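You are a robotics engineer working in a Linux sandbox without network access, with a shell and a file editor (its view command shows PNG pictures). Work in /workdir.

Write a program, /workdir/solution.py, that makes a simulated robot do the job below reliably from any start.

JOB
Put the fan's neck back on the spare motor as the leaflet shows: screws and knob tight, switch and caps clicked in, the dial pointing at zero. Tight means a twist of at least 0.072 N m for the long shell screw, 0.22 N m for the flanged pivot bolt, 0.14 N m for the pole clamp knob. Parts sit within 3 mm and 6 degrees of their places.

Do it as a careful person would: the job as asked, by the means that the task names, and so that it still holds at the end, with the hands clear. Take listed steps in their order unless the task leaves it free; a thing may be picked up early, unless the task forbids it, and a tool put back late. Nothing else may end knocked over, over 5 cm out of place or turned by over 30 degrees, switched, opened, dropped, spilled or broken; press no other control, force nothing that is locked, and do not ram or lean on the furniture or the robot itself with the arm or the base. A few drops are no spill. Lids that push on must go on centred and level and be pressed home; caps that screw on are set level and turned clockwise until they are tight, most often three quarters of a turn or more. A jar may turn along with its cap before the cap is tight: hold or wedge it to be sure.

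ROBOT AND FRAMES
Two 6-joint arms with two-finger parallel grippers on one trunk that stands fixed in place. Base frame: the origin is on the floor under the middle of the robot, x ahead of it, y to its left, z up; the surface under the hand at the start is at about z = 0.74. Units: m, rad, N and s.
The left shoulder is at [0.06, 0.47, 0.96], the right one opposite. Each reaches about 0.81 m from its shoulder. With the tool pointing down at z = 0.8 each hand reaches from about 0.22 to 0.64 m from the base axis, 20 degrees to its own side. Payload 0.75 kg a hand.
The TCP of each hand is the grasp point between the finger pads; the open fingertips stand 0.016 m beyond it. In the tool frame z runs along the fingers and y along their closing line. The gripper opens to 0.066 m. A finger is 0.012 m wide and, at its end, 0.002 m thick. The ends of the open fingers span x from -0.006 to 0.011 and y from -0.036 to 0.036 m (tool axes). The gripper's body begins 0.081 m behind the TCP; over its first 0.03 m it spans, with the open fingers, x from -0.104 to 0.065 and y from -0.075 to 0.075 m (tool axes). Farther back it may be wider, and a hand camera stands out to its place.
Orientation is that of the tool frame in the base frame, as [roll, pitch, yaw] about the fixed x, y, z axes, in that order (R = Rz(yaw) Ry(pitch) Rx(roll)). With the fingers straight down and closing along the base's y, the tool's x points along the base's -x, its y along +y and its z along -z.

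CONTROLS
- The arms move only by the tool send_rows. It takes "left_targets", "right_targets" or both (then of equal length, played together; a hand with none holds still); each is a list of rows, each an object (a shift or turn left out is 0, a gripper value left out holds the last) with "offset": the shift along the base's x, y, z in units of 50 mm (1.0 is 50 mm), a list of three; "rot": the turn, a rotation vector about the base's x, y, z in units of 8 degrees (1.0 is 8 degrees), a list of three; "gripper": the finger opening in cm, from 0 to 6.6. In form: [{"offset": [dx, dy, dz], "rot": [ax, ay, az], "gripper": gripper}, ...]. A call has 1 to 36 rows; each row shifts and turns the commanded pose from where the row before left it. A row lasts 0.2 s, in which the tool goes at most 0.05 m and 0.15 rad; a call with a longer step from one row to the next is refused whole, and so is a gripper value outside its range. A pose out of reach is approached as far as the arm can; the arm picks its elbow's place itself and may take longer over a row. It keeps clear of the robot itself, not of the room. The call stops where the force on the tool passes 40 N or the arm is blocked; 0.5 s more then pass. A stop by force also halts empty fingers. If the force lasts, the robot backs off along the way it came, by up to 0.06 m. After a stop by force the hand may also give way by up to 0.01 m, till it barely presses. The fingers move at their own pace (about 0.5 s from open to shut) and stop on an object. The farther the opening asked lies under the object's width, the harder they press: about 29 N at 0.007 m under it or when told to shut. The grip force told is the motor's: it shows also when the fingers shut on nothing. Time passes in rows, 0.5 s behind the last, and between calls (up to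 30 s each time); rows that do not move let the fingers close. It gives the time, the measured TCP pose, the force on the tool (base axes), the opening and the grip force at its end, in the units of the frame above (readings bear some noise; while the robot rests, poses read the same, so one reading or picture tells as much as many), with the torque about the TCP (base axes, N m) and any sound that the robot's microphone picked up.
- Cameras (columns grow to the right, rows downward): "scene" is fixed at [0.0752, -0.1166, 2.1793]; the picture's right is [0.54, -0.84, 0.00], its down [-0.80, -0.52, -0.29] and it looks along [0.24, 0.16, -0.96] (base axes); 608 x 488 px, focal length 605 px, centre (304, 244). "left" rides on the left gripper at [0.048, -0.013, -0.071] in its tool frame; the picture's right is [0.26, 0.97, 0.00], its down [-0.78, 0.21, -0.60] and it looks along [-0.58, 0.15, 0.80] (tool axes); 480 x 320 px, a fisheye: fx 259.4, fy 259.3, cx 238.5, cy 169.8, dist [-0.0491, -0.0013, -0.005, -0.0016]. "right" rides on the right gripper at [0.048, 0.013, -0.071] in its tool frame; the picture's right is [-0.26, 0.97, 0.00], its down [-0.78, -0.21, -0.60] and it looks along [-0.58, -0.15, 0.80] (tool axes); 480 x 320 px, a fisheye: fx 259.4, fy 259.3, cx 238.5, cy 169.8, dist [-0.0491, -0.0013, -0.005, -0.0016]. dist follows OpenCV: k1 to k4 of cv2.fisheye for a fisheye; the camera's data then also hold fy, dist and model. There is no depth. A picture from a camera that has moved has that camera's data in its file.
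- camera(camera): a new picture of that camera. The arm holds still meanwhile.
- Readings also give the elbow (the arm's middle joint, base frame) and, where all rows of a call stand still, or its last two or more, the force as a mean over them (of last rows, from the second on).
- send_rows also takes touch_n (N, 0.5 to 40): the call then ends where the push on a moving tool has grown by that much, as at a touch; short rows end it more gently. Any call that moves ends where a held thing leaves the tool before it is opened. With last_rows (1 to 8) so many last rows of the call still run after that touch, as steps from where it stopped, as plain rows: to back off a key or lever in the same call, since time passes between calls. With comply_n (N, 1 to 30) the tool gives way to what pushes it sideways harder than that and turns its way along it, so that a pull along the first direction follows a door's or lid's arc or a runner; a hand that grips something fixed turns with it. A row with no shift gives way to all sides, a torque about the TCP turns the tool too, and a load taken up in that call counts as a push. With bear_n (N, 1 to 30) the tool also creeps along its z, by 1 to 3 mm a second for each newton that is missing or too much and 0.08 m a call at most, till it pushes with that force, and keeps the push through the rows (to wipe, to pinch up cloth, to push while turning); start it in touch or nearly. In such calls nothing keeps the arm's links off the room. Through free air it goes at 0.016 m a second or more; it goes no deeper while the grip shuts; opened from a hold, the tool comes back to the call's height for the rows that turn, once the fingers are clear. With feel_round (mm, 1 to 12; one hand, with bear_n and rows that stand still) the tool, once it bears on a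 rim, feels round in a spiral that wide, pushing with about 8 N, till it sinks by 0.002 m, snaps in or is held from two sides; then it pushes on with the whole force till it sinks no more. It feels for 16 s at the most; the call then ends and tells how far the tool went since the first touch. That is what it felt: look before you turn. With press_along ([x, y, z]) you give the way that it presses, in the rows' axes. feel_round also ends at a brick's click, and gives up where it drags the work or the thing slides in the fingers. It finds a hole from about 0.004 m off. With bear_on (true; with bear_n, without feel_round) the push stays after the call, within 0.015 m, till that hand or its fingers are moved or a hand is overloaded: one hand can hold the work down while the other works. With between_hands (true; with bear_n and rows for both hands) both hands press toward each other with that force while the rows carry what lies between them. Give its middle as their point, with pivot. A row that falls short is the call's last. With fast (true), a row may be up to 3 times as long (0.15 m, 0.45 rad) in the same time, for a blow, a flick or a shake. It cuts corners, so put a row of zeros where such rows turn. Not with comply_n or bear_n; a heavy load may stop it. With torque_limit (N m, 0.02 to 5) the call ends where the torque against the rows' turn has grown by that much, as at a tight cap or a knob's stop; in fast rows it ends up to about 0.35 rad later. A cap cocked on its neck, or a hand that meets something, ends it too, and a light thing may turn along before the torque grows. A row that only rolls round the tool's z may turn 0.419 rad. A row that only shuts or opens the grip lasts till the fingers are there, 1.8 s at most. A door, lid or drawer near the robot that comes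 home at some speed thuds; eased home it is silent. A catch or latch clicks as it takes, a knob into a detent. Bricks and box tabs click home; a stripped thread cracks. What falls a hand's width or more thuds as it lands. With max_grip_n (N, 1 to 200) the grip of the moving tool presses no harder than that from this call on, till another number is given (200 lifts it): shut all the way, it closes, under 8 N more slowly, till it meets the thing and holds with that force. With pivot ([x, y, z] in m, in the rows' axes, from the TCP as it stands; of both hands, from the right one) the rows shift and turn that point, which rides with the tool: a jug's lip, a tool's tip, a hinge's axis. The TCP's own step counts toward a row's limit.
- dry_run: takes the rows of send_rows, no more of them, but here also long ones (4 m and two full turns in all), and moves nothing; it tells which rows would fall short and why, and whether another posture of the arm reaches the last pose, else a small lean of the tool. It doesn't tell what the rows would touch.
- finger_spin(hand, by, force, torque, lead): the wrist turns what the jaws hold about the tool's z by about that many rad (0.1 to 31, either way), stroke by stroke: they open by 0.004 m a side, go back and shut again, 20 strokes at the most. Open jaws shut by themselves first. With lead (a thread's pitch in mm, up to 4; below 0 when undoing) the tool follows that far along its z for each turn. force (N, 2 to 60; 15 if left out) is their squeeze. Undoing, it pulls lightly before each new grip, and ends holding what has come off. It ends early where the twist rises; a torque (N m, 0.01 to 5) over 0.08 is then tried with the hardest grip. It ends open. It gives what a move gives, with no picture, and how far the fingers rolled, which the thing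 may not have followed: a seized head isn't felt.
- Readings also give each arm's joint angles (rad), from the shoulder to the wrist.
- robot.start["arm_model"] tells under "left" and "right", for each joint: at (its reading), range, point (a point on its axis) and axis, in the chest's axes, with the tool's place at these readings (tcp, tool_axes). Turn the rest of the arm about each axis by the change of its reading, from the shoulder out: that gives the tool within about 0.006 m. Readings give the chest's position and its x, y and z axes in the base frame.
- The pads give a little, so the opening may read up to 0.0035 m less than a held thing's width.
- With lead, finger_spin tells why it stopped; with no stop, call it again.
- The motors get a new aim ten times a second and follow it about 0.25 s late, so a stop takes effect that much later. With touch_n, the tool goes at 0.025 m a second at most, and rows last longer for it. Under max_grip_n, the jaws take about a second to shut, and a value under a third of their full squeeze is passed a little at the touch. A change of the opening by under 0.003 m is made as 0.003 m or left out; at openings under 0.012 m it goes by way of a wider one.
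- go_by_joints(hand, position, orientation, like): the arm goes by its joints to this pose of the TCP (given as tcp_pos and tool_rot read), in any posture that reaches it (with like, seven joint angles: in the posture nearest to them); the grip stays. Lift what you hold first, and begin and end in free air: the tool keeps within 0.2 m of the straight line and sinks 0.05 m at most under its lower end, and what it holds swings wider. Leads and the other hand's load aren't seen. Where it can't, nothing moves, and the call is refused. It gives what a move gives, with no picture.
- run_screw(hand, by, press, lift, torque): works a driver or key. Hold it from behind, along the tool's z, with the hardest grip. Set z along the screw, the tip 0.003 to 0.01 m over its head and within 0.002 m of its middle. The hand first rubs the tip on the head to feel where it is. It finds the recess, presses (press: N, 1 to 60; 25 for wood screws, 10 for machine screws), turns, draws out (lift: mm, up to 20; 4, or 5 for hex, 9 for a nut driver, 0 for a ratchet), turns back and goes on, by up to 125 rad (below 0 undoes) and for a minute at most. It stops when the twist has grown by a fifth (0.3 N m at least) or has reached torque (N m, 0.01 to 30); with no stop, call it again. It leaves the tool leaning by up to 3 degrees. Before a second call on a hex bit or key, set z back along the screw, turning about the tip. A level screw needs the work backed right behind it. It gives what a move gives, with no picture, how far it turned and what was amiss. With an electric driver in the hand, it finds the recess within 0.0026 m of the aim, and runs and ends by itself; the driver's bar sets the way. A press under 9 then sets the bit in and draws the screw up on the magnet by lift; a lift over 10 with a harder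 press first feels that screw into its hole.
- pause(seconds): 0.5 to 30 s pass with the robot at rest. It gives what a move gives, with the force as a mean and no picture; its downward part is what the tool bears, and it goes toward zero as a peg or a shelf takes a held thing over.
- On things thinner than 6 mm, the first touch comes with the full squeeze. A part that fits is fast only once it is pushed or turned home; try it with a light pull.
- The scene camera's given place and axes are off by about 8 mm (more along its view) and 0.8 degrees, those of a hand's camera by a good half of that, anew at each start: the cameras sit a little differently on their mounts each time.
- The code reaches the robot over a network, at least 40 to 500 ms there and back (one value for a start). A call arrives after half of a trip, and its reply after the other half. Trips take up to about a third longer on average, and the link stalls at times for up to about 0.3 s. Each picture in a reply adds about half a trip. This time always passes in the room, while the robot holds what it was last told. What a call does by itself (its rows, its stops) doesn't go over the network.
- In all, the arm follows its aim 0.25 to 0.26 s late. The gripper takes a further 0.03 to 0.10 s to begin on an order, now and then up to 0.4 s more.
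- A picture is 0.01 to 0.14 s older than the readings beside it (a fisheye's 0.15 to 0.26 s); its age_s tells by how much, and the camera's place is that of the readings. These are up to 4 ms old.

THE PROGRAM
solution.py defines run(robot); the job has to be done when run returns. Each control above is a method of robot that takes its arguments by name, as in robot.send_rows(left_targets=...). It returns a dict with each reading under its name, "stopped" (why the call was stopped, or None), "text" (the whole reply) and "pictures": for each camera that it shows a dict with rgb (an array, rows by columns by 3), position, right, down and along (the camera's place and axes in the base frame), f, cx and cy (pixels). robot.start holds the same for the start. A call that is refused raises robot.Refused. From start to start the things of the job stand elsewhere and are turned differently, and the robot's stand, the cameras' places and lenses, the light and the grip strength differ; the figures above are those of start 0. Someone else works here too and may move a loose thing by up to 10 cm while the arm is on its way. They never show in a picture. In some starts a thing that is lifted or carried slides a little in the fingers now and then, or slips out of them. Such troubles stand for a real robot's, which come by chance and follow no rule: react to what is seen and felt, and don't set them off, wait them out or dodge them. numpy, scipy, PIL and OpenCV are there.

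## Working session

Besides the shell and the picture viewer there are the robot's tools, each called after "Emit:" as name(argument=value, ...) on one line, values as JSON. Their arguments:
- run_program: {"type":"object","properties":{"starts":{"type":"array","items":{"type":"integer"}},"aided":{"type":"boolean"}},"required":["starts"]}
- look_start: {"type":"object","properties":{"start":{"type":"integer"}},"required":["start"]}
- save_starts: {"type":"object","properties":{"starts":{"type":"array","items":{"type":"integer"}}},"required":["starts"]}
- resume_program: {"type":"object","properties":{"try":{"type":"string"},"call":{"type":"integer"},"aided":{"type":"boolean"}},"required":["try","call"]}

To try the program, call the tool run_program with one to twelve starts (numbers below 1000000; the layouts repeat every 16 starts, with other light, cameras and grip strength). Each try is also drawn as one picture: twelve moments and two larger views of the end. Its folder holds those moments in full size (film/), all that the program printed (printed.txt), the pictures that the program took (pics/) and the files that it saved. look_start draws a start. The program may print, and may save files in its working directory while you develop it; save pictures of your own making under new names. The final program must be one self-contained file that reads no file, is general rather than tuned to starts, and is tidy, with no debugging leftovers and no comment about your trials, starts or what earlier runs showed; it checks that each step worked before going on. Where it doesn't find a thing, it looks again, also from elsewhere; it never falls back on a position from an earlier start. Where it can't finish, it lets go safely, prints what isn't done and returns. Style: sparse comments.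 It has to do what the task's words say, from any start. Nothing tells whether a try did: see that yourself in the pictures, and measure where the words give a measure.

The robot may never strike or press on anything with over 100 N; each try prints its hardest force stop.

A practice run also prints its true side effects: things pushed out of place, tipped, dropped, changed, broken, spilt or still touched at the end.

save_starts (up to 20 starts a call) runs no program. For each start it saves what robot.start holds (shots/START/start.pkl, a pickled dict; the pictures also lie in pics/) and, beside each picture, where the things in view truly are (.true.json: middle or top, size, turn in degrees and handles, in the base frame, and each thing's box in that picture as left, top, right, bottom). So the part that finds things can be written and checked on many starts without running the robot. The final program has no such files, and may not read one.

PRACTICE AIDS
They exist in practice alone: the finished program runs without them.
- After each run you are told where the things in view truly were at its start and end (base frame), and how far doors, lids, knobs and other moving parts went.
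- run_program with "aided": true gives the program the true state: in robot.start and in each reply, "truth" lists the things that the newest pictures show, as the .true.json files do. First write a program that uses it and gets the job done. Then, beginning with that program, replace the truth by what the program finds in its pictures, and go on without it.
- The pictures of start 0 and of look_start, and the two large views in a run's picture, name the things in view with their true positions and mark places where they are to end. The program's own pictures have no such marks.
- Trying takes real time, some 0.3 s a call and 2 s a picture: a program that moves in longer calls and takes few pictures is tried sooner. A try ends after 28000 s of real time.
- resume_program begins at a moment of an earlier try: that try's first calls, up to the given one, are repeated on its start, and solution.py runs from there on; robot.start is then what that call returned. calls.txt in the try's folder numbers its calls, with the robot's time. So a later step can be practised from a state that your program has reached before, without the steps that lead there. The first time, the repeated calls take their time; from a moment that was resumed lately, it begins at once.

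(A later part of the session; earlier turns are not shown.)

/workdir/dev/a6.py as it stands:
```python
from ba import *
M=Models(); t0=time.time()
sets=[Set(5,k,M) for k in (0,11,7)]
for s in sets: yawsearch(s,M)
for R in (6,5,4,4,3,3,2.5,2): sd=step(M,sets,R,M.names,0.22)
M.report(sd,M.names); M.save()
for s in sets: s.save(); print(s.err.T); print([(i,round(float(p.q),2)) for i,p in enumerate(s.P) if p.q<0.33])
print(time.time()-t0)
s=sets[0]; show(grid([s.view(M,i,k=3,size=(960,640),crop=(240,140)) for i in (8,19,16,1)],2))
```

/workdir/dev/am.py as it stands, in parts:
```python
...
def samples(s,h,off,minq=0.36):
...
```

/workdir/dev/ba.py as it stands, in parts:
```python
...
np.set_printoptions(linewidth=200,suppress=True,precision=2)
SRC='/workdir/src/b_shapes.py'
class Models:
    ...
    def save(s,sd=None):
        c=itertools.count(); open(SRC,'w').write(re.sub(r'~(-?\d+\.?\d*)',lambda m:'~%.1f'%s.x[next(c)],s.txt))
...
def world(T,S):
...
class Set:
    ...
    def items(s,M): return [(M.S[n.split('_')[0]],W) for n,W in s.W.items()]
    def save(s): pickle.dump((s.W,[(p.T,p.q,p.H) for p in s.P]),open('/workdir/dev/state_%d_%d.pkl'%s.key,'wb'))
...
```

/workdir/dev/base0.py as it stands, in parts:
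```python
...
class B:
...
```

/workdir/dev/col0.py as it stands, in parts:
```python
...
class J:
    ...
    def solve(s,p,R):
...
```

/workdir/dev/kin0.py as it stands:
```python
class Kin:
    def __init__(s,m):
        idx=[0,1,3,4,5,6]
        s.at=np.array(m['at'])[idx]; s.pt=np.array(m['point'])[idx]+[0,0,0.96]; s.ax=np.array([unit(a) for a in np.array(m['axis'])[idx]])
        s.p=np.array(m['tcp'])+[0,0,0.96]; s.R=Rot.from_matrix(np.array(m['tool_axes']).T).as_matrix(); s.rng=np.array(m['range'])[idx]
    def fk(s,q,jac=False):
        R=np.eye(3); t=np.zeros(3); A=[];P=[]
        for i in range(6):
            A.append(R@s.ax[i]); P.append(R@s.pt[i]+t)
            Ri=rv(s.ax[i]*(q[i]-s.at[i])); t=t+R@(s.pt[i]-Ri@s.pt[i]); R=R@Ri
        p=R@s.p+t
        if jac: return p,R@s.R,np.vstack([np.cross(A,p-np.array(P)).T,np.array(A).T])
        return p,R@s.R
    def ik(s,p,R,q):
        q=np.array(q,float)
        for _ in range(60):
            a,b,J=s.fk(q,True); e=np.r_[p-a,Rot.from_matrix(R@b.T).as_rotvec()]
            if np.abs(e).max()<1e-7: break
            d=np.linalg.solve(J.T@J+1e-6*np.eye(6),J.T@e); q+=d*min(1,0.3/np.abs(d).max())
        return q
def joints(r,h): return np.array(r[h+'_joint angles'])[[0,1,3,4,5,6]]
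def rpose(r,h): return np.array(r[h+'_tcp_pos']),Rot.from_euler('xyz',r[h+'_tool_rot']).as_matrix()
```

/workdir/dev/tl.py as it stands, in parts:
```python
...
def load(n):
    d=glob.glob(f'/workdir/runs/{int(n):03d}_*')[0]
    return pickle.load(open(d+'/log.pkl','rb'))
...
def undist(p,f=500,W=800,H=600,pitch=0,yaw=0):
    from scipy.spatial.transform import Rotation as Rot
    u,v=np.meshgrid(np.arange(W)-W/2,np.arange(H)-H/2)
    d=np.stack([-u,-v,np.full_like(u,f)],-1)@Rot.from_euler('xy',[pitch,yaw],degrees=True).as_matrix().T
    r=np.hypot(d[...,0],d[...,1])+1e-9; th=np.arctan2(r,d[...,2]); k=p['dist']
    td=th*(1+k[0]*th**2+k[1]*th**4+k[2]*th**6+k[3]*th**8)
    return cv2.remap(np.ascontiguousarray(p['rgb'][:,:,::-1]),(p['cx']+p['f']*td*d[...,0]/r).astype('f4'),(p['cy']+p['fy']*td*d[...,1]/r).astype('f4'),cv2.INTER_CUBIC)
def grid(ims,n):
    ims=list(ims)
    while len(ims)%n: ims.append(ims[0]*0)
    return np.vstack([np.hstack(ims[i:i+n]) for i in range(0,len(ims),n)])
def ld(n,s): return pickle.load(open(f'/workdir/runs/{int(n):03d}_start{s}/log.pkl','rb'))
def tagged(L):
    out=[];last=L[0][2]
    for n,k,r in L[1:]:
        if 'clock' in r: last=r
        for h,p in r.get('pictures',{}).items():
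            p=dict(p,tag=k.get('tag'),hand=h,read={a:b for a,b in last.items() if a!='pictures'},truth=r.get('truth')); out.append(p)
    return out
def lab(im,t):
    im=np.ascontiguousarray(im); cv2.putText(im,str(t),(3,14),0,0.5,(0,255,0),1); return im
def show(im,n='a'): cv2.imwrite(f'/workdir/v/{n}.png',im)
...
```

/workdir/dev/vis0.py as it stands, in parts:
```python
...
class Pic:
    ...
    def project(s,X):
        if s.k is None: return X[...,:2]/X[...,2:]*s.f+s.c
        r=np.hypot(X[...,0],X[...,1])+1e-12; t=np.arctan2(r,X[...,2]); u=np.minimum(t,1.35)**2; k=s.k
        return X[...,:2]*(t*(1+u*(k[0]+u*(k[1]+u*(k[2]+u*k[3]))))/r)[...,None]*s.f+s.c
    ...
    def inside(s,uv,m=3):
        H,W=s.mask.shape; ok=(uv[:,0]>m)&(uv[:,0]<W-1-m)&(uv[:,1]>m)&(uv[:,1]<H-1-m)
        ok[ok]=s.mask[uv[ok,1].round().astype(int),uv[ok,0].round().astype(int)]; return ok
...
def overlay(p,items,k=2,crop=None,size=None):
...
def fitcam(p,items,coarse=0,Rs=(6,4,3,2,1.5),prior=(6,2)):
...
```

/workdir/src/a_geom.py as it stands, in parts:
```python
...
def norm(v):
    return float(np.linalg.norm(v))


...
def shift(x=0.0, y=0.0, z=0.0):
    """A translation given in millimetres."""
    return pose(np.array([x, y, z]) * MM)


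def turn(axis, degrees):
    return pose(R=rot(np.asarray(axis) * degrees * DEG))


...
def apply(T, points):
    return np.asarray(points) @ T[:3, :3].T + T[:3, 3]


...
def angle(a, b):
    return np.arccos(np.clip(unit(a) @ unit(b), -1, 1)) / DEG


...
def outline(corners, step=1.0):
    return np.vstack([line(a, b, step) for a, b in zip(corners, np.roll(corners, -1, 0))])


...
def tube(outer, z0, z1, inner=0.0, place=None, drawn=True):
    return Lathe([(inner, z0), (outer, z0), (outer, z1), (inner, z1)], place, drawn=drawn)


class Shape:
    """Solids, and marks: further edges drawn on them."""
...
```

View /workdir/start0/pics/000_scene.png

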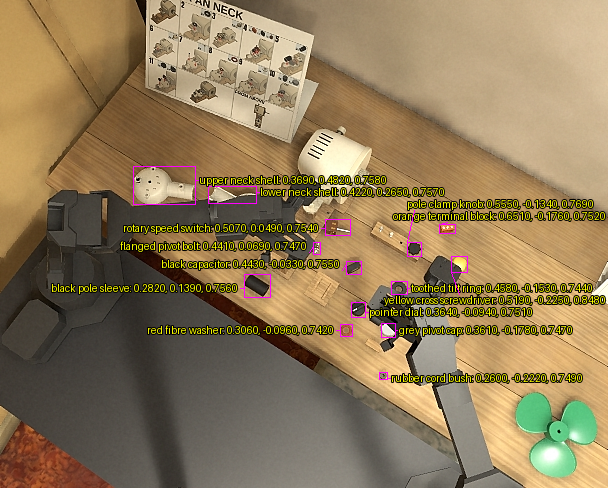

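```bash
cd /workdir/dev; export OMP_NUM_THREADS=1 OPENBLAS_NUM_THREADS=1; ls ../runs/003_start0 ../runs/003_start0/pics; python -c "
from tl import *
L=ld(3,0); P=tagged(L)
for i,p in enumerate(P): print(i,p['hand'],np.round(p['position'],3))
"; cat ../shots/0/pics/000_scene.true.json | head -c 3000
```

```text
../runs/003_start0:
calls.txt
film
film.png
log.pkl
pics
printed.txt
solution.py

../runs/003_start0/pics:
000_left.json
000_left.png
000_right.json
000_right.png
000_scene.json
000_scene.png
002_left.json
002_left.png
004_left.json
004_left.png
007_left.json
007_left.png
009_left.json
009_left.png
011_left.json
011_left.png
013_left.json
013_left.png
015_left.json
015_left.png
018_left.json
018_left.png
020_left.json
020_left.png
022_left.json
022_left.png
024_left.json
024_left.png
026_left.json
026_left.png
029_left.json
029_left.png
031_left.json
031_left.png
0 left [0.634 0.34  0.994]
1 left [0.622 0.419 0.978]
2 left [0.608 0.498 0.978]
3 left [0.593 0.576 0.979]
4 left [0.575 0.652 0.993]
5 left [0.532 0.642 0.904]
6 left [0.546 0.561 0.906]
7 left [0.559 0.485 0.909]
8 left [0.573 0.405 0.917]
9 left [0.588 0.328 0.914]
10 left [0.543 0.36  0.834]
11 left [0.517 0.5   0.839]
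12 left [0.49  0.636 0.848]
13 left [0.3  0.29 1.07]
{"time_s": 0.0, "things": [{"name": "toothed tilt ring", "centre": [0.458, -0.153, 0.744], "size": [0.037, 0.037, 0.008], "yaw": -11.0, "tilt": 0, "foot_top_z": [0.74, 0.748], "box": [391, 281, 407, 294]}, {"name": "lower neck shell", "centre": [0.422, 0.265, 0.757], "size": [0.096, 0.196, 0.034], "yaw": -178.0, "tilt": 0, "foot_top_z": [0.74, 0.774], "box": [208, 186, 256, 203]}, {"name": "black capacitor", "centre": [0.443, -0.033, 0.755], "size": [0.032, 0.014, 0.03], "yaw": 148.0, "tilt": 0, "foot_top_z": [0.74, 0.77], "box": [346, 261, 361, 274]}, {"name": "orange terminal block", "centre": [0.651, -0.176, 0.752], "size": [0.032, 0.014, 0.024], "yaw": 129.0, "tilt": 0, "foot_top_z": [0.74, 0.764], "box": [439, 224, 455, 233]}, {"name": "black pole sleeve", "centre": [0.282, 0.139, 0.756], "size": [0.032, 0.053, 0.032], "yaw": 0.0, "tilt": 0, "foot_top_z": [0.74, 0.772], "box": [244, 274, 270, 297]}, {"name": "upper neck shell", "centre": [0.369, 0.482, 0.758], "size": [0.096, 0.156, 0.036], "yaw": 23.0, "tilt": 0, "foot_top_z": [0.74, 0.777], "box": [133, 166, 195, 204]}, {"name": "red fibre washer", "centre": [0.306, -0.096, 0.742], "size": [0.027, 0.027, 0.004], "yaw": -71.0, "tilt": 0, "foot_top_z": [0.74, 0.744], "box": [340, 324, 352, 336]}, {"name": "rotary speed switch", "centre": [0.507, 0.049, 0.754], "size": [0.028, 0.028, 0.062], "yaw": -71.0, "tilt": 90, "foot_top_z": [0.74, 0.768], "box": [325, 219, 350, 235]}, {"name": "flanged pivot bolt", "centre": [0.441, 0.069, 0.747], "size": [0.021, 0.021, 0.03], "yaw": 49.0, "tilt": 71, "foot_top_z": [0.73, 0.763], "box": [313, 242, 320, 254]}, {"name": "grey pivot cap", "centre": [0.361, -0.178, 0.747], "size": [0.035, 0.035, 0.014], "yaw": -90.0, "tilt": 0,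 "foot_top_z": [0.74, 0.754], "box": [381, 323, 395, 337]}, {"name": "pointer dial", "centre": [0.364, -0.094, 0.751], "size": [0.034, 0.034, 0.023], "yaw": -29.0, "tilt": 0, "foot_top_z": [0.74, 0.763], "box": [351, 302, 365, 317]}, {"name": "rubber cord bush", "centre": [0.26, -0.222, 0.749], "size": [0.015, 0.016, 0.018], "yaw": -77.0, "tilt": 0, "foot_top_z": [0.74, 0.758], "box": [379, 372, 387, 379]}, {"name": "pole clamp knob", "centre": [0.555, -0.134, 0.769], "size": [0.032, 0.032, 0.027], "yaw": -90.0, "tilt": 0, "foot_top_z": [0.756, 0.783], "box": [407, 242, 421, 256]}, {"name": "yellow cross screwdriver", "centre": [0.519, -0.225, 0.848], "size": [0.204, 0.034, 0.031], "yaw": 83.0, "tilt": 86, "foot_top_z": [0.745, 0.951], "handles": [[0.519, -0.229, 0.904]], "box": [451, 256, 467, 272]}]}
```

```bash
cd /workdir/dev; export OMP_NUM_THREADS=1 OPENBLAS_NUM_THREADS=1; python -c "
from tl import *
L=ld(3,0); P=tagged(L)
show(grid([lab(undist(P[i],420,640,440),i) for i in (3,1,6,8,12,11)],2))
"
```

```text
(no output)
```

View /workdir/v/a.png

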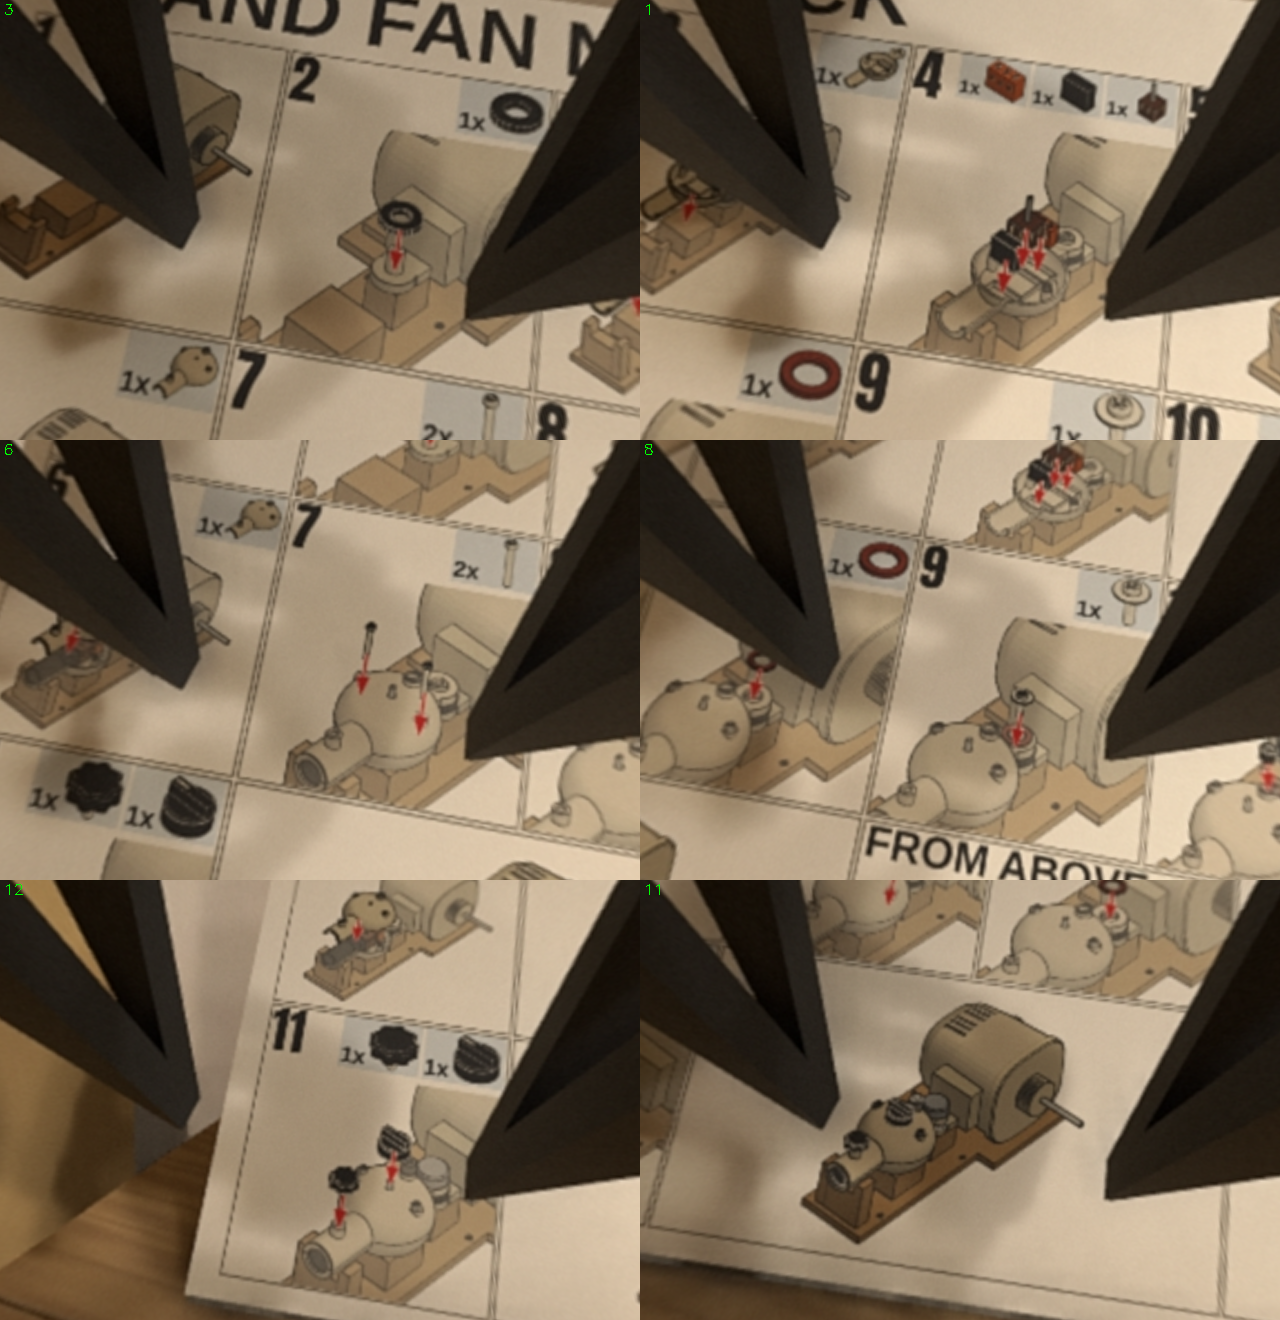

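```bash
cd /workdir/dev; export OMP_NUM_THREADS=1 OPENBLAS_NUM_THREADS=1; cat > a7.py <<'E'
# re-initialise every camera from the arm-offset model, then refit
from am import *
M=Models()
for k in map(int,sys.argv[1:]):
    s=Set(5,k,M)
    for h in ('left','right'):
        SS=samples(s,h,[-0.0042,-0.0035,0]); S=[d for d in SS if d['ok']]
        A=np.vstack([np.hstack([np.eye(6),d['J']]) for d in S]); e=np.concatenate([d['e'] for d in S]); w0=np.tile([1,1,1,.2,.2,.2],len(S))*1000; w=w0
        for _ in range(6):
            x=np.linalg.solve(A.T@(A*w[:,None]**2)+np.eye(12)/0.03**2,A.T@(e*w*w)); r=((e-A@x)*w0).reshape(-1,6); w=w0/np.repeat(np.sqrt(1+(r**2).mean(1)),6)
        out=[]
        for d in SS:
            p=d['p']; T=p.told@exp(np.hstack([np.eye(6),d['J']])@x); T[:3,3]-=[-0.0042,-0.0035,0]
            old=(p.T,p.q,p.H); dev=log(inv(T)@p.T)
            if p.q<0.36 or norm(dev[:3])>0.003:
                p.T=T; n,p.q,p.H=fitcam(p,s.items(M),1.2,(5,4,3,2),prior=(1.5,0.5)); out.append((d['i'],round(float(old[1]),2),round(float(p.q),2)))
        print(k,h,out)
    s.save()
E
python a7.py 0 & python a7.py 7 11; wait
```

```text
0 left [(1, 0.19, 0.38), (6, 0.22, 0.38), (13, 0.22, 0.38), (29, 0.21, 0.38), (33, 0.36, 0.34)]
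0 right [(46, 0.49, 0.38)]
7 left [(0, 0.21, 0.4), (10, 0.42, 0.4), (11, 0.2, 0.39), (17, 0.2, 0.44), (19, 0.2, 0.38), (26, 0.56, 0.52), (28, 0.46, 0.45), (29, 0.47, 0.47), (31, 0.21, 0.36), (34, 0.22, 0.42)]
7 right [(36, 0.45, 0.41), (37, 0.47, 0.43), (40, 0.19, 0.48), (41, 0.19, 0.43), (42, 0.21, 0.45), (44, 0.14, 0.42), (47, 0.52, 0.48), (49, 0.44, 0.43), (53, 0.48, 0.36)]
11 left [(0, 0.21, 0.42), (1, 0.19, 0.4), (2, 0.22, 0.46), (4, 0.22, 0.5), (7, 0.54, 0.5), (8, 0.58, 0.56), (10, 0.2, 0.41), (11, 0.22, 0.4), (12, 0.21, 0.41), (15, 0.18, 0.41), (17, 0.21, 0.41), (21, 0.45, 0.41), (25, 0.52, 0.54), (26, 0.58, 0.56), (27, 0.54, 0.55), (28, 0.18, 0.43), (29, 0.55, 0.5)]
11 right [(40, 0.48, 0.47)]
```

```bash
cd /workdir/dev; export OMP_NUM_THREADS=1 OPENBLAS_NUM_THREADS=1; cat > a8.py <<'E'
# close crops of a part in its nearest views: a8.py name[,name] [overlay]
from ba import *
M=Models(); sets=[Set(5,k,M) for k in (0,11,7)]
ov=len(sys.argv)>2 and sys.argv[2]=='1'; N=int(sys.argv[3]) if len(sys.argv)>3 else 6; Z=1440//6 if N>=6 else 1440//N
ims=[]
for n in sys.argv[1].split(','):
    c=[]
    for s in sets:
        if n not in s.W: continue
        sh=M.S[n.split('_')[0]]
        for i,p in enumerate(s.P):
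            X=apply(inv(p.T)@s.W[n],sh.middle[None]); uv=p.project(X)
            if p.inside(uv,15)[0] and p.q>0.25: c.append((norm(X),s,i,uv[0],apply(inv(s.W[n]),p.T[:3,3])))
    c.sort(key=lambda a:a[0]); pick=[]
    while c and len(pick)<N:
        j=int(np.argmin([a[0]*(1+sum(np.exp(-(angle(a[4],b[4])/20)**2) for b in pick)) for a in c])); pick.append(c.pop(j))
    for d,s,i,uv,_ in pick:
        p=s.P[i]; k=Z*0.5/(max(sh.radius,0.016)/d*260)
        ims.append(lab(overlay(p,[(sh,inv(p.T)@s.W[n])] if ov else [],k=k,crop=uv,size=(Z,Z)),(s.key[1],i,round(d*1000))))
    ims+=[ims[0]*0]*(N-len(pick))
show(grid(ims,min(N,6)))
E
python a8.py switch,bolt,knob,dial,bush,screw
```

```text
(no output)
```

View /workdir/v/a.png

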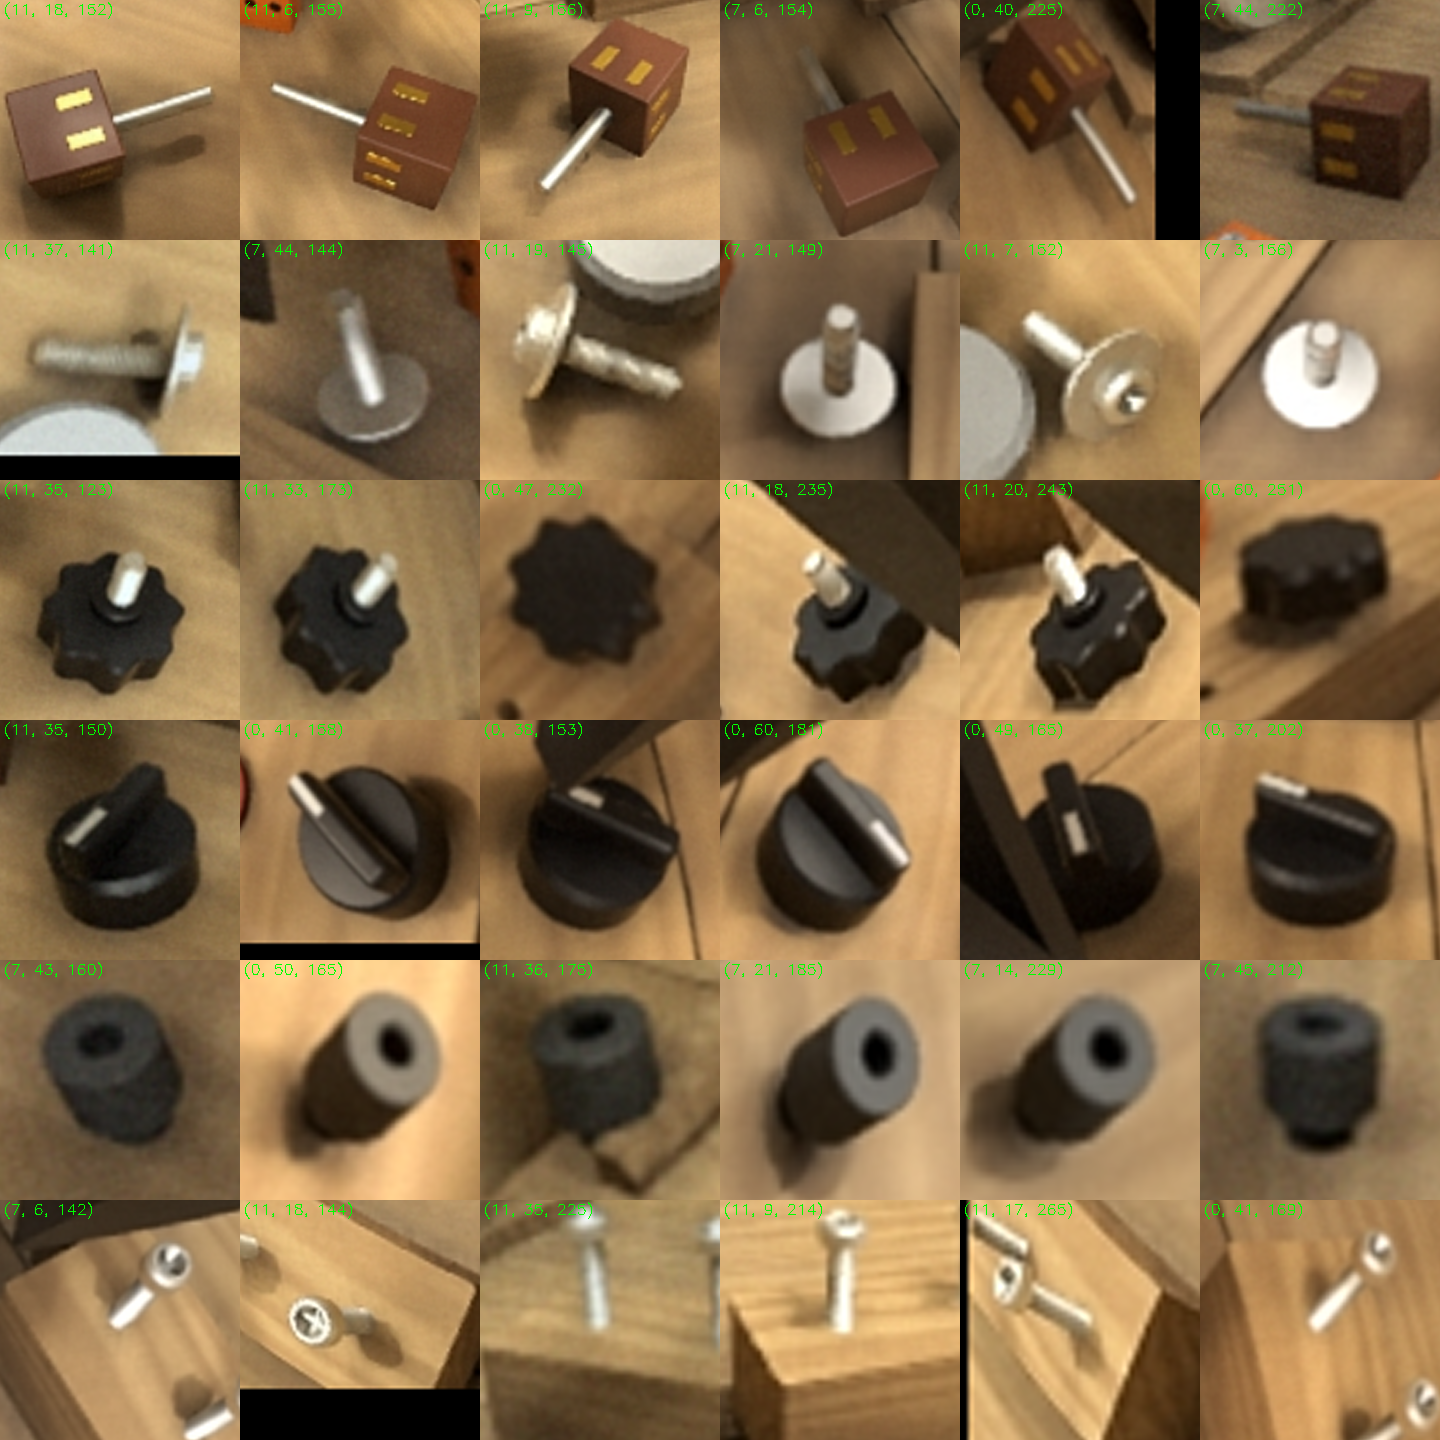

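```bash
cd /workdir/dev; export OMP_NUM_THREADS=1 OPENBLAS_NUM_THREADS=1; python - <<'E'
import re
f='/workdir/src/b_shapes.py'; t=open(f).read()
def rep(name,body):
    global t
    t=re.sub(r'def %s_shape\(\):\n.*?(?=\n\n\ndef |\Z)'%name,'def %s_shape():\n%s'%(name,body),t,flags=re.S)
rep('switch','''    side, height = ~27.2, ~28.0
    return Shape([box(side, side, (0, height)), tube(~2.0, height, ~62.0)])''')
rep('bolt','''    under, over = ~24.0, ~25.6
    return Shape([tube(~2.4, 0, under), tube(~10.5, under, over), tube(~4.8, over, ~29.5)])''')
rep('knob','''    neck, under, top, mean, wave = ~11.0, ~15.9, ~26.5, ~14.9, ~1.0
    a = np.arange(96) * np.pi / 48
    r = mean + wave * np.cos(8 * a)
    marks = [outline(np.stack([r * np.cos(a), r * np.sin(a), 0 * a + z], 1)) for z in (under, top)]
    return Shape([tube(~2.5, 0, neck), tube(~4.7, neck, under), tube(13.6, under, top, drawn=False)], marks)''')
rep('screw','''    under = ~40.3
    return Shape([tube(~2.1, 0, under), tube(~4.3, under, 44.0)])''')
rep('bush','''    neck, hole = ~5.5, ~2.8
    return Shape([tube(~4.8, 0, neck, hole), tube(~7.7, neck, ~18.0, hole)])''')
rep('dial','''    deck = ~12.0
    return Shape([tube(~17.0, 0, deck), box(~32.0, ~7.0, (deck, ~22.8))])''')
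open(f,'w').write(t)
from ba import *
M=Models()
for k in (0,11,7):
    s=Set(5,k,M); B=s.W['bench']
    s.W['screw']=B@shift(44.8,-173,4); s.W['screw_2']=B@shift(44.8,-201,4)
    W=world(s.T,M.S)
    for n in ('dial','knob','bush','cap','sleeve'):
        if n in W: s.W[n]=shift(4.2,3.5)@W[n]
    s.save()
E
sed -i 's/for R in (6,5,4,4,3,3,2.5,2)/for R in (4,4,3,3,2.5,2)/' a6.py; python a6.py;  python a8.py switch,bolt,knob,dial,bush,screw 1
```

```text
R 4 n 157 q 0.435
R 4 n 157 q 0.467
R 3 n 157 q 0.483Traceback (most recent call last):
  File "/workdir/dev/a6.py", line 5, in <module>
    for R in (4,4,3,3,2.5,2): sd=step(M,sets,R,M.names,0.22)
                                 ~~~~^^^^^^^^^^^^^^^^^^^^^^^
  File "/workdir/dev/ba.py", line 103, in step
    Hinv=np.linalg.inv(H); dx=Hinv@b; M.x+=dx[:npar]; M.build()
                                                      ~~~~~~~^^
  File "/workdir/dev/ba.py", line 12, in build
    def build(s): s.S={n:s.g[n+'_shape']() for n in s.names}
                         ~~~~~~~~~~~~~~~^^
  File "<string>", line 105, in bolt_shape
  File "<string>", line 246, in tube
  File "<string>", line 196, in __init__
    return _nx.concatenate(arrs, 0, dtype=dtype, casting=casting)
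           ~~~~~~~~~~~~~~~^^^^^^^^^^^^^^^^^^^^^^^^^^^^^^^^^^^^^^^
ValueError: need at least one array to concatenate
```

View /workdir/v/a.png

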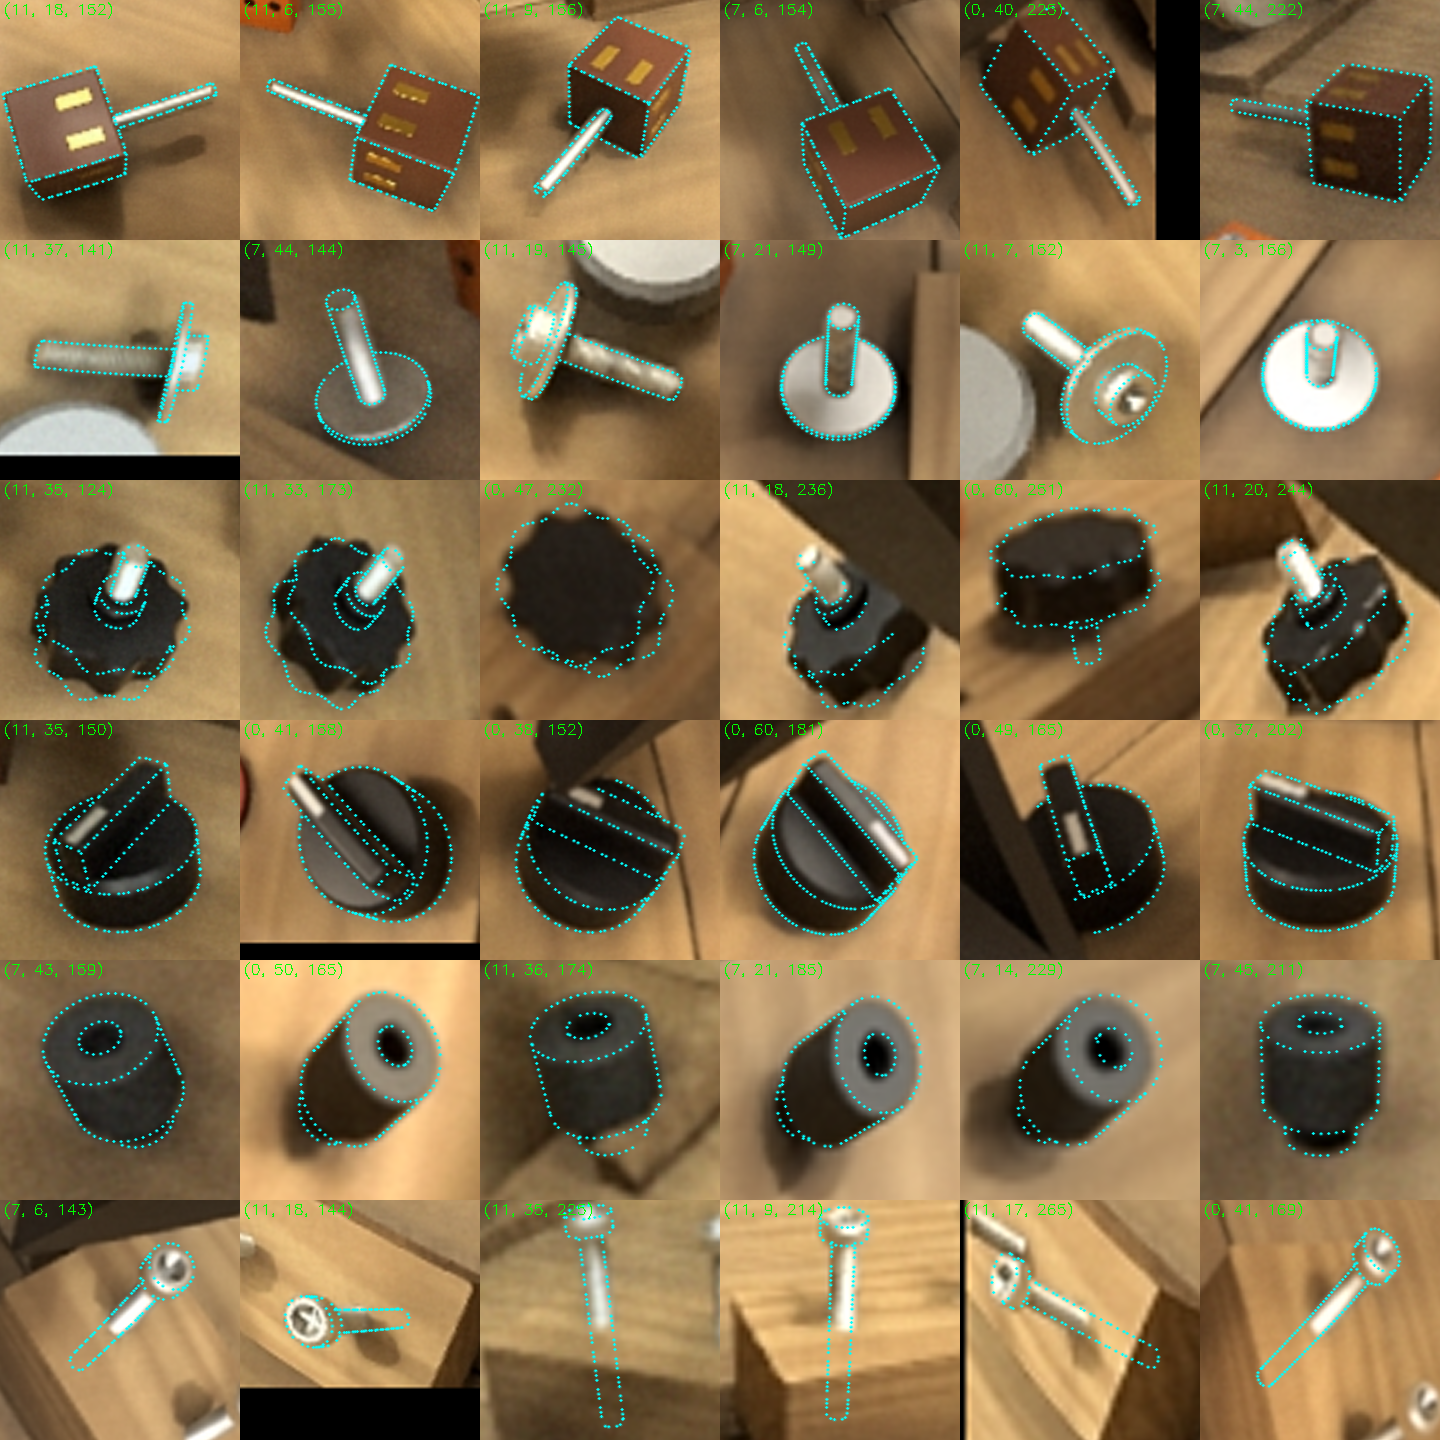

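```bash
cd /workdir/dev; export OMP_NUM_THREADS=1 OPENBLAS_NUM_THREADS=1; sed -i 's/    under, over = ~24.0, ~25.6/    under = ~24.0\n    over = under + 1.5/' ../src/b_shapes.py
python - <<'E'
from ba import *
M=Models(); s=Set(5,11,M); s.W['knob']=s.W['knob']@turn(EZ,22.5); s.save()
E
python a6.py;  python a8.py lower,upper 1 4
```

```text
R 4 n 157 q 0.435
R 4 n 157 q 0.468
R 3 n 157 q 0.483
R 3 n 157 q 0.487
R 2.5 n 157 q 0.49
R 2 n 157 q 0.492
bench 9.4 55.8 57.7 79.2 71.9(+0.8) 19.9(+0.9) -167.4 -145.7 33.0 18.8 48.5 40.1 26.4 -175.3 91.0(-2.8) 181.0?(+1.8) -71.6(+1.3) 87.4(+0.8) -99.5 -44.5 59.0 45.4 -13.5 13.1?(-2.5) 30.8 10.0? 28.0? 7.3 3.2 51.5 -33.2 28.8 47.9(+0.9) 102.2 3.7 37.9 -129.6 20.5
stands 26.1 70.0 5.8 6.4(-0.7) -172.0(+0.8) -127.3(+0.8) 12.2 28.2 62.1 -284.6(+1.5) -154.9(+1.4) -13.7 35.9(+0.8) -382.9(+1.5) -333.4(+1.4) -183.5(+0.8) -116.2 -154.7(+1.3) -95.3(+1.0) -140.8(+1.2) -135.6(+1.5) -114.0 -108.8(+0.9) -139.7(+0.7) -109.6 -374.7(+1.6) -344.7(+1.5) -208.4(+0.9) -191.0(+0.7) -319.7(+1.5) -280.2(+1.4) 8.8 45.2 3.1 -229.7(+1.5) 3.0 -263.7?(+1.5) 4.0 11.1 -358.1(+1.5) 5.5 -124.6 -359.8(+1.5)
table -288.7(+0.9) -120.3(+0.8) 48.1
lower 30.6 5.7 45.5 29.8 71.7 17.7 -106.8 19.3 16.3 34.8 20.7 10.2(-0.7) 34.1 43.7 41.9 38.9 13.8 5.3 4.4 2.4 34.0 12.8 8.4 1.2 -34.2 -17.0 16.8 -14.5 15.1 14.3 17.0 34.8 16.7
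upper 30.3 3.9 -106.1 19.4 34.8 47.9 45.5 42.2(-0.8) 38.2(-0.8) 28.5?(-1.0) 7.1 3.2 29.5 7.0(-1.3) 36.4 6.8(+1.1) 30.3(-1.7) 7.2 31.0 3.5 -79.5
switch 27.5 27.6 1.2(-0.8) 60.3(-1.7)
dial 12.6 17.0 32.7 4.7(-2.3) 22.9
bush 6.3(+0.8) 3.2 4.9 8.0 17.8
bolt 23.6 1.8 10.2 3.4(-1.4) 28.9
knob 10.8? 15.7? 25.7?(-0.8) 14.9 0.7 1.8 5.4
screw 42.1(+1.8) 1.1(-1.0) 3.6
ring 18.8 8.1 8.9
washer 13.8 4.1 8.5
cap 17.3 11.8 15.5
capacitor 31.7 13.6 29.7
terminal 31.3 13.4 23.7
sleeve 26.5 15.9
[[-4.94 -5.18 -5.   -5.12 -5.24 -4.73 -5.38 -4.95 -5.35 -5.05]
 [-5.49 -4.23 -5.25 -4.74 -3.73 -4.62 -4.6  -5.   -5.09 -4.75]]
[]
[[-5.04 -4.51 -5.38 -4.88 -5.55 -5.41 -5.5  -5.17 -5.31 -5.  ]
 [-5.58 -4.51 -5.3  -4.8  -4.81 -5.3  -5.27 -5.1  -5.02 -5.39]]
[]
[[-5.2  -4.79 -5.05 -5.38 -4.66 -5.2  -5.32 -5.63 -5.32 -5.14]
 [-5.52 -4.48 -5.24 -5.22 -4.39 -4.73 -4.77 -5.42 -4.91 -4.86]]
[]
150.72181248664856
```

View /workdir/v/a.png

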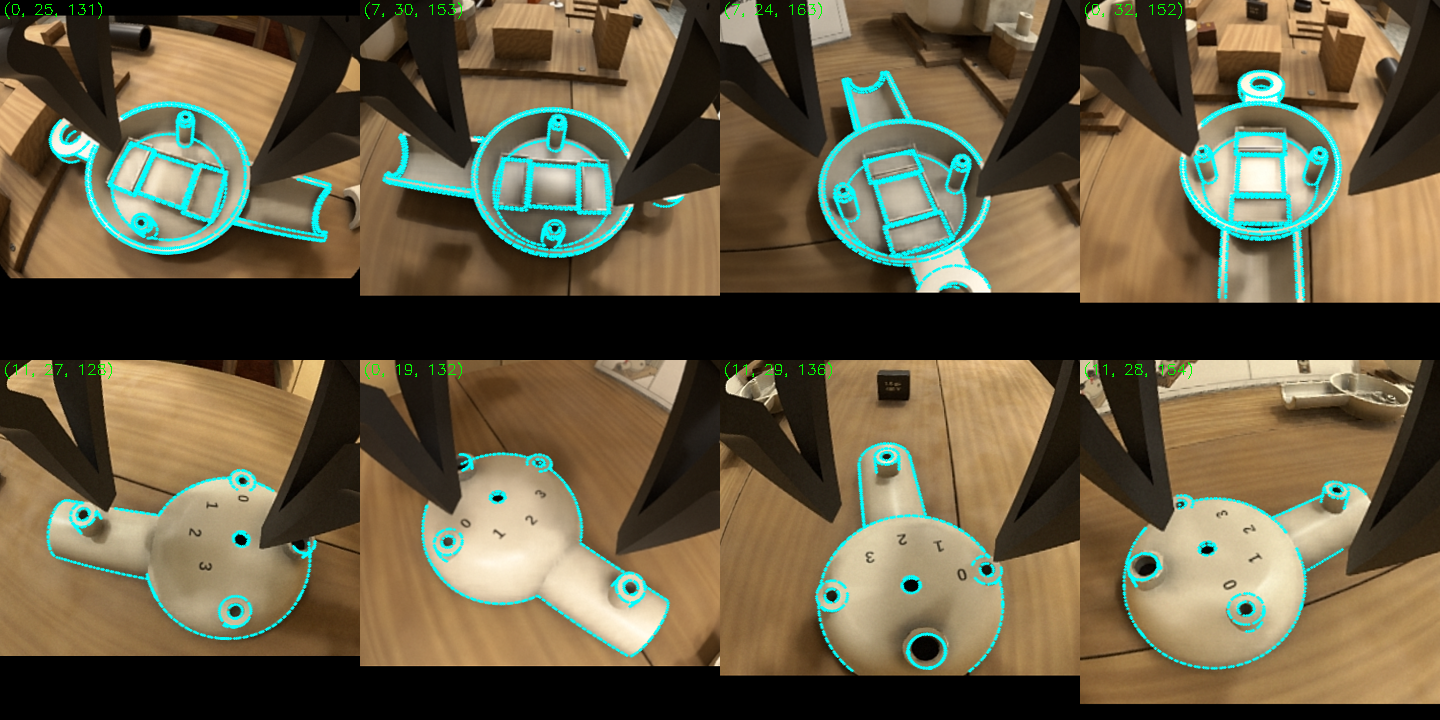

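```bash
cd /workdir/dev; export OMP_NUM_THREADS=1 OPENBLAS_NUM_THREADS=1; cat > am2.py <<'E'
from am import *
M=Models(); D={}
for k in (0,11,7):
    s=Set(5,k,M); L=ld(5,k)
    for h in ('left','right'):
        S=samples(s,h,[-0.005,-0.005,0],0.3)
        qc=[];last=None
        for n,kk,r in L[1:]:
            if 'q' in kk and kk['q'][0]==h: last=kk['q'][1]
            if n=='camera' and h in r['pictures']: qc.append(last)
        for d,q in zip(S,qc): d['qc']=q; d['H']=d['p'].H; d['told']=d['p'].told; d['T']=d['p'].T; d['ja']=joints(d['p'].d['read'],h); del d['p']
        D[k,h]=[d for d in S if d['ok']]
pickle.dump(D,open('am.pkl','wb'))
E
python am2.py; cat > am3.py <<'E'
import pickle,numpy as np
np.set_printoptions(linewidth=200,suppress=True,precision=2)
D=pickle.load(open('am.pkl','rb'))
one=np.ones(6)
for key,S in D.items():
    print(key,len(S),'meas sd',np.median([np.sqrt(np.diag(np.linalg.inv(d['H']))) for d in S],0)*1000)
    for name,F in (('off',lambda d:[one]),('lin',lambda d:[one,d['g']]),('sgn',lambda d:[one,np.tanh(d['g']/0.03)]),('lag',lambda d:[one,np.tanh((d['qc']-d['q'])/0.002)]),('gain',lambda d:[one,d['q']-[0,.5,1.1,0,1.4,0]]),('lin+gain',lambda d:[one,d['g'],d['q']-[0,.5,1.1,0,1.4,0]]),('lin+sgn',lambda d:[one,d['g'],np.tanh(d['g']/0.03)])):
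        A=np.vstack([np.hstack([np.eye(6)]+[d['J']*f for f in F(d)]) for d in S]); e=np.concatenate([d['e'] for d in S]); w0=w=np.tile([1,1,1,.2,.2,.2],len(S))*3000
        for _ in range(6):
            x=np.linalg.solve(A.T@(A*w[:,None]**2)+np.diag(np.r_[one[:3]/.004**2,one[:3]/.01**2,np.ones(A.shape[1]-6)/0.04**2]),A.T@(e*w*w)); r=(e-A@x).reshape(-1,6); w=w0/np.repeat(np.sqrt(1+((r*w0[:6])**2).mean(1)/4),6)
        print('  %9s'%name,np.median(np.abs(r),0)*1480, np.round(x*1000).astype(int).reshape(-1,6).tolist() if name in('lin','lin+gain','lin+sgn') else '')
E
python am3.py
```

```text
(0, 'left') 35 meas sd [0.22 0.23 0.13 1.12 1.06 0.66]
        off [0.8  0.69 0.85 1.99 1.6  1.05] 
        lin [0.62 0.65 0.76 2.18 1.67 1.15] [[3, -3, 0, 8, -11, -2], [-1, -3, 0, 15, -20, -64], [0, 0, 3, 3, -1, 6]]
        sgn [0.8  0.69 0.86 1.99 1.56 1.07] 
        lag [0.78 0.57 0.83 1.77 1.86 0.94] 
       gain [0.52 0.39 0.51 2.94 1.73 1.71] 
   lin+gain [0.47 0.41 0.3  2.2  1.64 1.67] [[3, -3, -1, 10, -10, -2], [-4, 12, 29, 15, -26, -64], [0, -2, -3, -18, -7, -1], [5, 3, -15, -11, -11, 0]]
    lin+sgn [0.6  0.64 0.81 2.15 1.44 1.02] [[3, -3, 0, 8, -11, -2], [-1, -2, 0, 15, -20, -64], [0, 0, 3, 11, 1, 0], [0, -2, 0, -1, 0, 3]]
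(0, 'right') 26 meas sd [0.25 0.23 0.13 1.09 1.3  0.85]
        off [0.57 0.78 0.56 1.81 3.34 1.45] 
        lin [0.66 0.73 0.57 2.59 2.87 1.52] [[3, 0, 2, -5, 1, 1], [4, 9, -20, 4, -7, 23], [0, -1, 5, 11, -9, 0]]
        sgn [0.49 0.84 0.53 1.99 2.93 1.7 ] 
        lag [0.46 0.8  0.55 2.   3.23 1.68] 
       gain [0.68 0.55 0.65 1.75 2.77 1.46] 
   lin+gain [0.61 0.58 0.71 2.26 2.91 1.41] [[3, 0, 3, -4, 1, 1], [-3, 2, -22, 4, -5, 23], [0, 0, 5, -3, -3, 3], [8, -2, 2, -12, 3, 1]]
    lin+sgn [0.58 0.71 0.54 2.21 2.58 1.65] [[3, 0, 2, -5, 2, 2], [4, 5, -10, 4, -7, 23], [0, -1, 5, 3, -4, 0], [0, 5, -10, 2, -1, 4]]
(11, 'left') 30 meas sd [0.21 0.24 0.14 1.33 1.04 0.69]
        off [1.53 1.11 1.04 1.7  2.73 1.66] 
        lin [1.48 0.99 0.89 1.86 3.03 1.48] [[0, -3, -4, 0, -2, 2], [26, -14, 14, -45, -41, -27], [0, 1, 0, 3, -1, -2]]
        sgn [1.52 1.1  1.02 1.53 2.92 1.77] 
        lag [1.44 1.14 1.01 1.7  3.04 1.7 ] 
       gain [1.5  1.28 0.78 1.88 2.7  2.26] 
   lin+gain [1.44 1.24 0.86 1.94 2.29 1.95] [[0, -4, -4, 1, -2, 3], [22, -9, -1, -45, -39, -27], [0, 0, 4, -5, -10, -5], [6, 8, 3, -10, -5, 0]]
    lin+sgn [1.46 0.98 0.87 1.69 3.03 1.66] [[0, -3, -5, 0, -2, 2], [26, -7, 7, -45, -41, -26], [0, 1, 0, 8, 4, 0], [0, -7, 7, -1, -1, -4]]
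(11, 'right') 12 meas sd [0.22 0.2  0.16 0.98 1.24 0.75]
        off [1.48 0.66 0.98 1.58 2.21 1.06] 
        lin [1.55 0.36 1.07 1.68 1.2  1.62] [[1, -4, 0, 6, 7, 4], [-9, 31, -35, -8, 54, -11], [0, -1, 1, -14, -16, 6]]
        sgn [1.12 0.65 0.89 1.55 1.01 1.01] 
        lag [1.3  0.68 1.2  0.8  2.31 1.05] 
       gain [0.71 0.38 1.25 2.88 1.94 1.14] 
   lin+gain [0.76 0.35 0.97 2.77 1.9  2.01] [[1, -3, -1, 4, 8, 5], [-2, -13, -4, -8, 51, -10], [0, 5, -8, 14, -8, 3], [-7, -33, -4, 19, 3, -2]]
    lin+sgn [1.21 0.36 1.05 2.09 0.82 1.13] [[1, -4, 0, 6, 8, 5], [-9, 16, -19, -9, 54, -11], [0, -1, 1, 22, -7, 0], [0, 16, -19, -4, -2, 13]]
(7, 'left') 36 meas sd [0.22 0.22 0.12 1.13 1.04 0.68]
        off [1.01 0.8  0.69 0.98 3.08 2.03] 
        lin [1.13 0.81 0.55 1.02 2.87 1.93] [[-1, 3, -5, -11, 7, -1], [27, -5, 13, -67, -4, 46], [0, 1, -5, -3, 7, -8]]
        sgn [1.02 0.77 0.63 1.27 2.77 2.15] 
        lag [1.07 0.76 0.74 1.01 3.03 1.7 ] 
       gain [0.77 0.55 0.51 1.21 2.99 2.08] 
   lin+gain [0.82 0.51 0.5  1.31 2.83 1.93] [[-1, 3, -5, -13, 6, -1], [29, -19, 13, -67, 0, 47], [0, 3, -6, 16, 23, 2], [-2, -7, 5, 12, 12, 0]]
    lin+sgn [1.08 0.79 0.55 0.97 2.58 2.13] [[-1, 3, -5, -10, 7, -1], [27, -2, 7, -67, -4, 47], [0, 1, -5, 4, 10, 0], [0, -2, 7, -2, -1, -11]]
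(7, 'right') 18 meas sd [0.27 0.24 0.17 1.25 1.26 0.85]
        off [2.23 1.07 1.21 3.2  3.01 2.04] 
        lin [1.95 1.07 1.05 4.82 3.28 2.09] [[7, -7, -1, -7, -2, -6], [7, -33, 19, 35, -72, -28], [0, 0, 7, 3, -1, -2]]
        sgn [2.28 1.15 1.33 3.13 2.21 1.55] 
        lag [2.09 1.04 1.28 1.82 3.88 2.72] 
       gain [1.22 0.89 1.25 2.55 3.59 2.96] 
   lin+gain [1.08 0.96 0.88 2.44 4.05 2.78] [[7, -9, 1, -6, -2, -6], [-9, 38, -12, 36, -70, -30], [0, -10, 16, -13, -3, 7], [15, 59, 3, -14, -5, 2]]
    lin+sgn [2.09 1.08 1.21 3.06 1.86 1.42] [[7, -7, -1, -8, -4, -7], [7, -15, 10, 37, -73, -28], [0, 0, 7, 8, -17, 0], [0, -15, 10, -1, 5, -7]]
```

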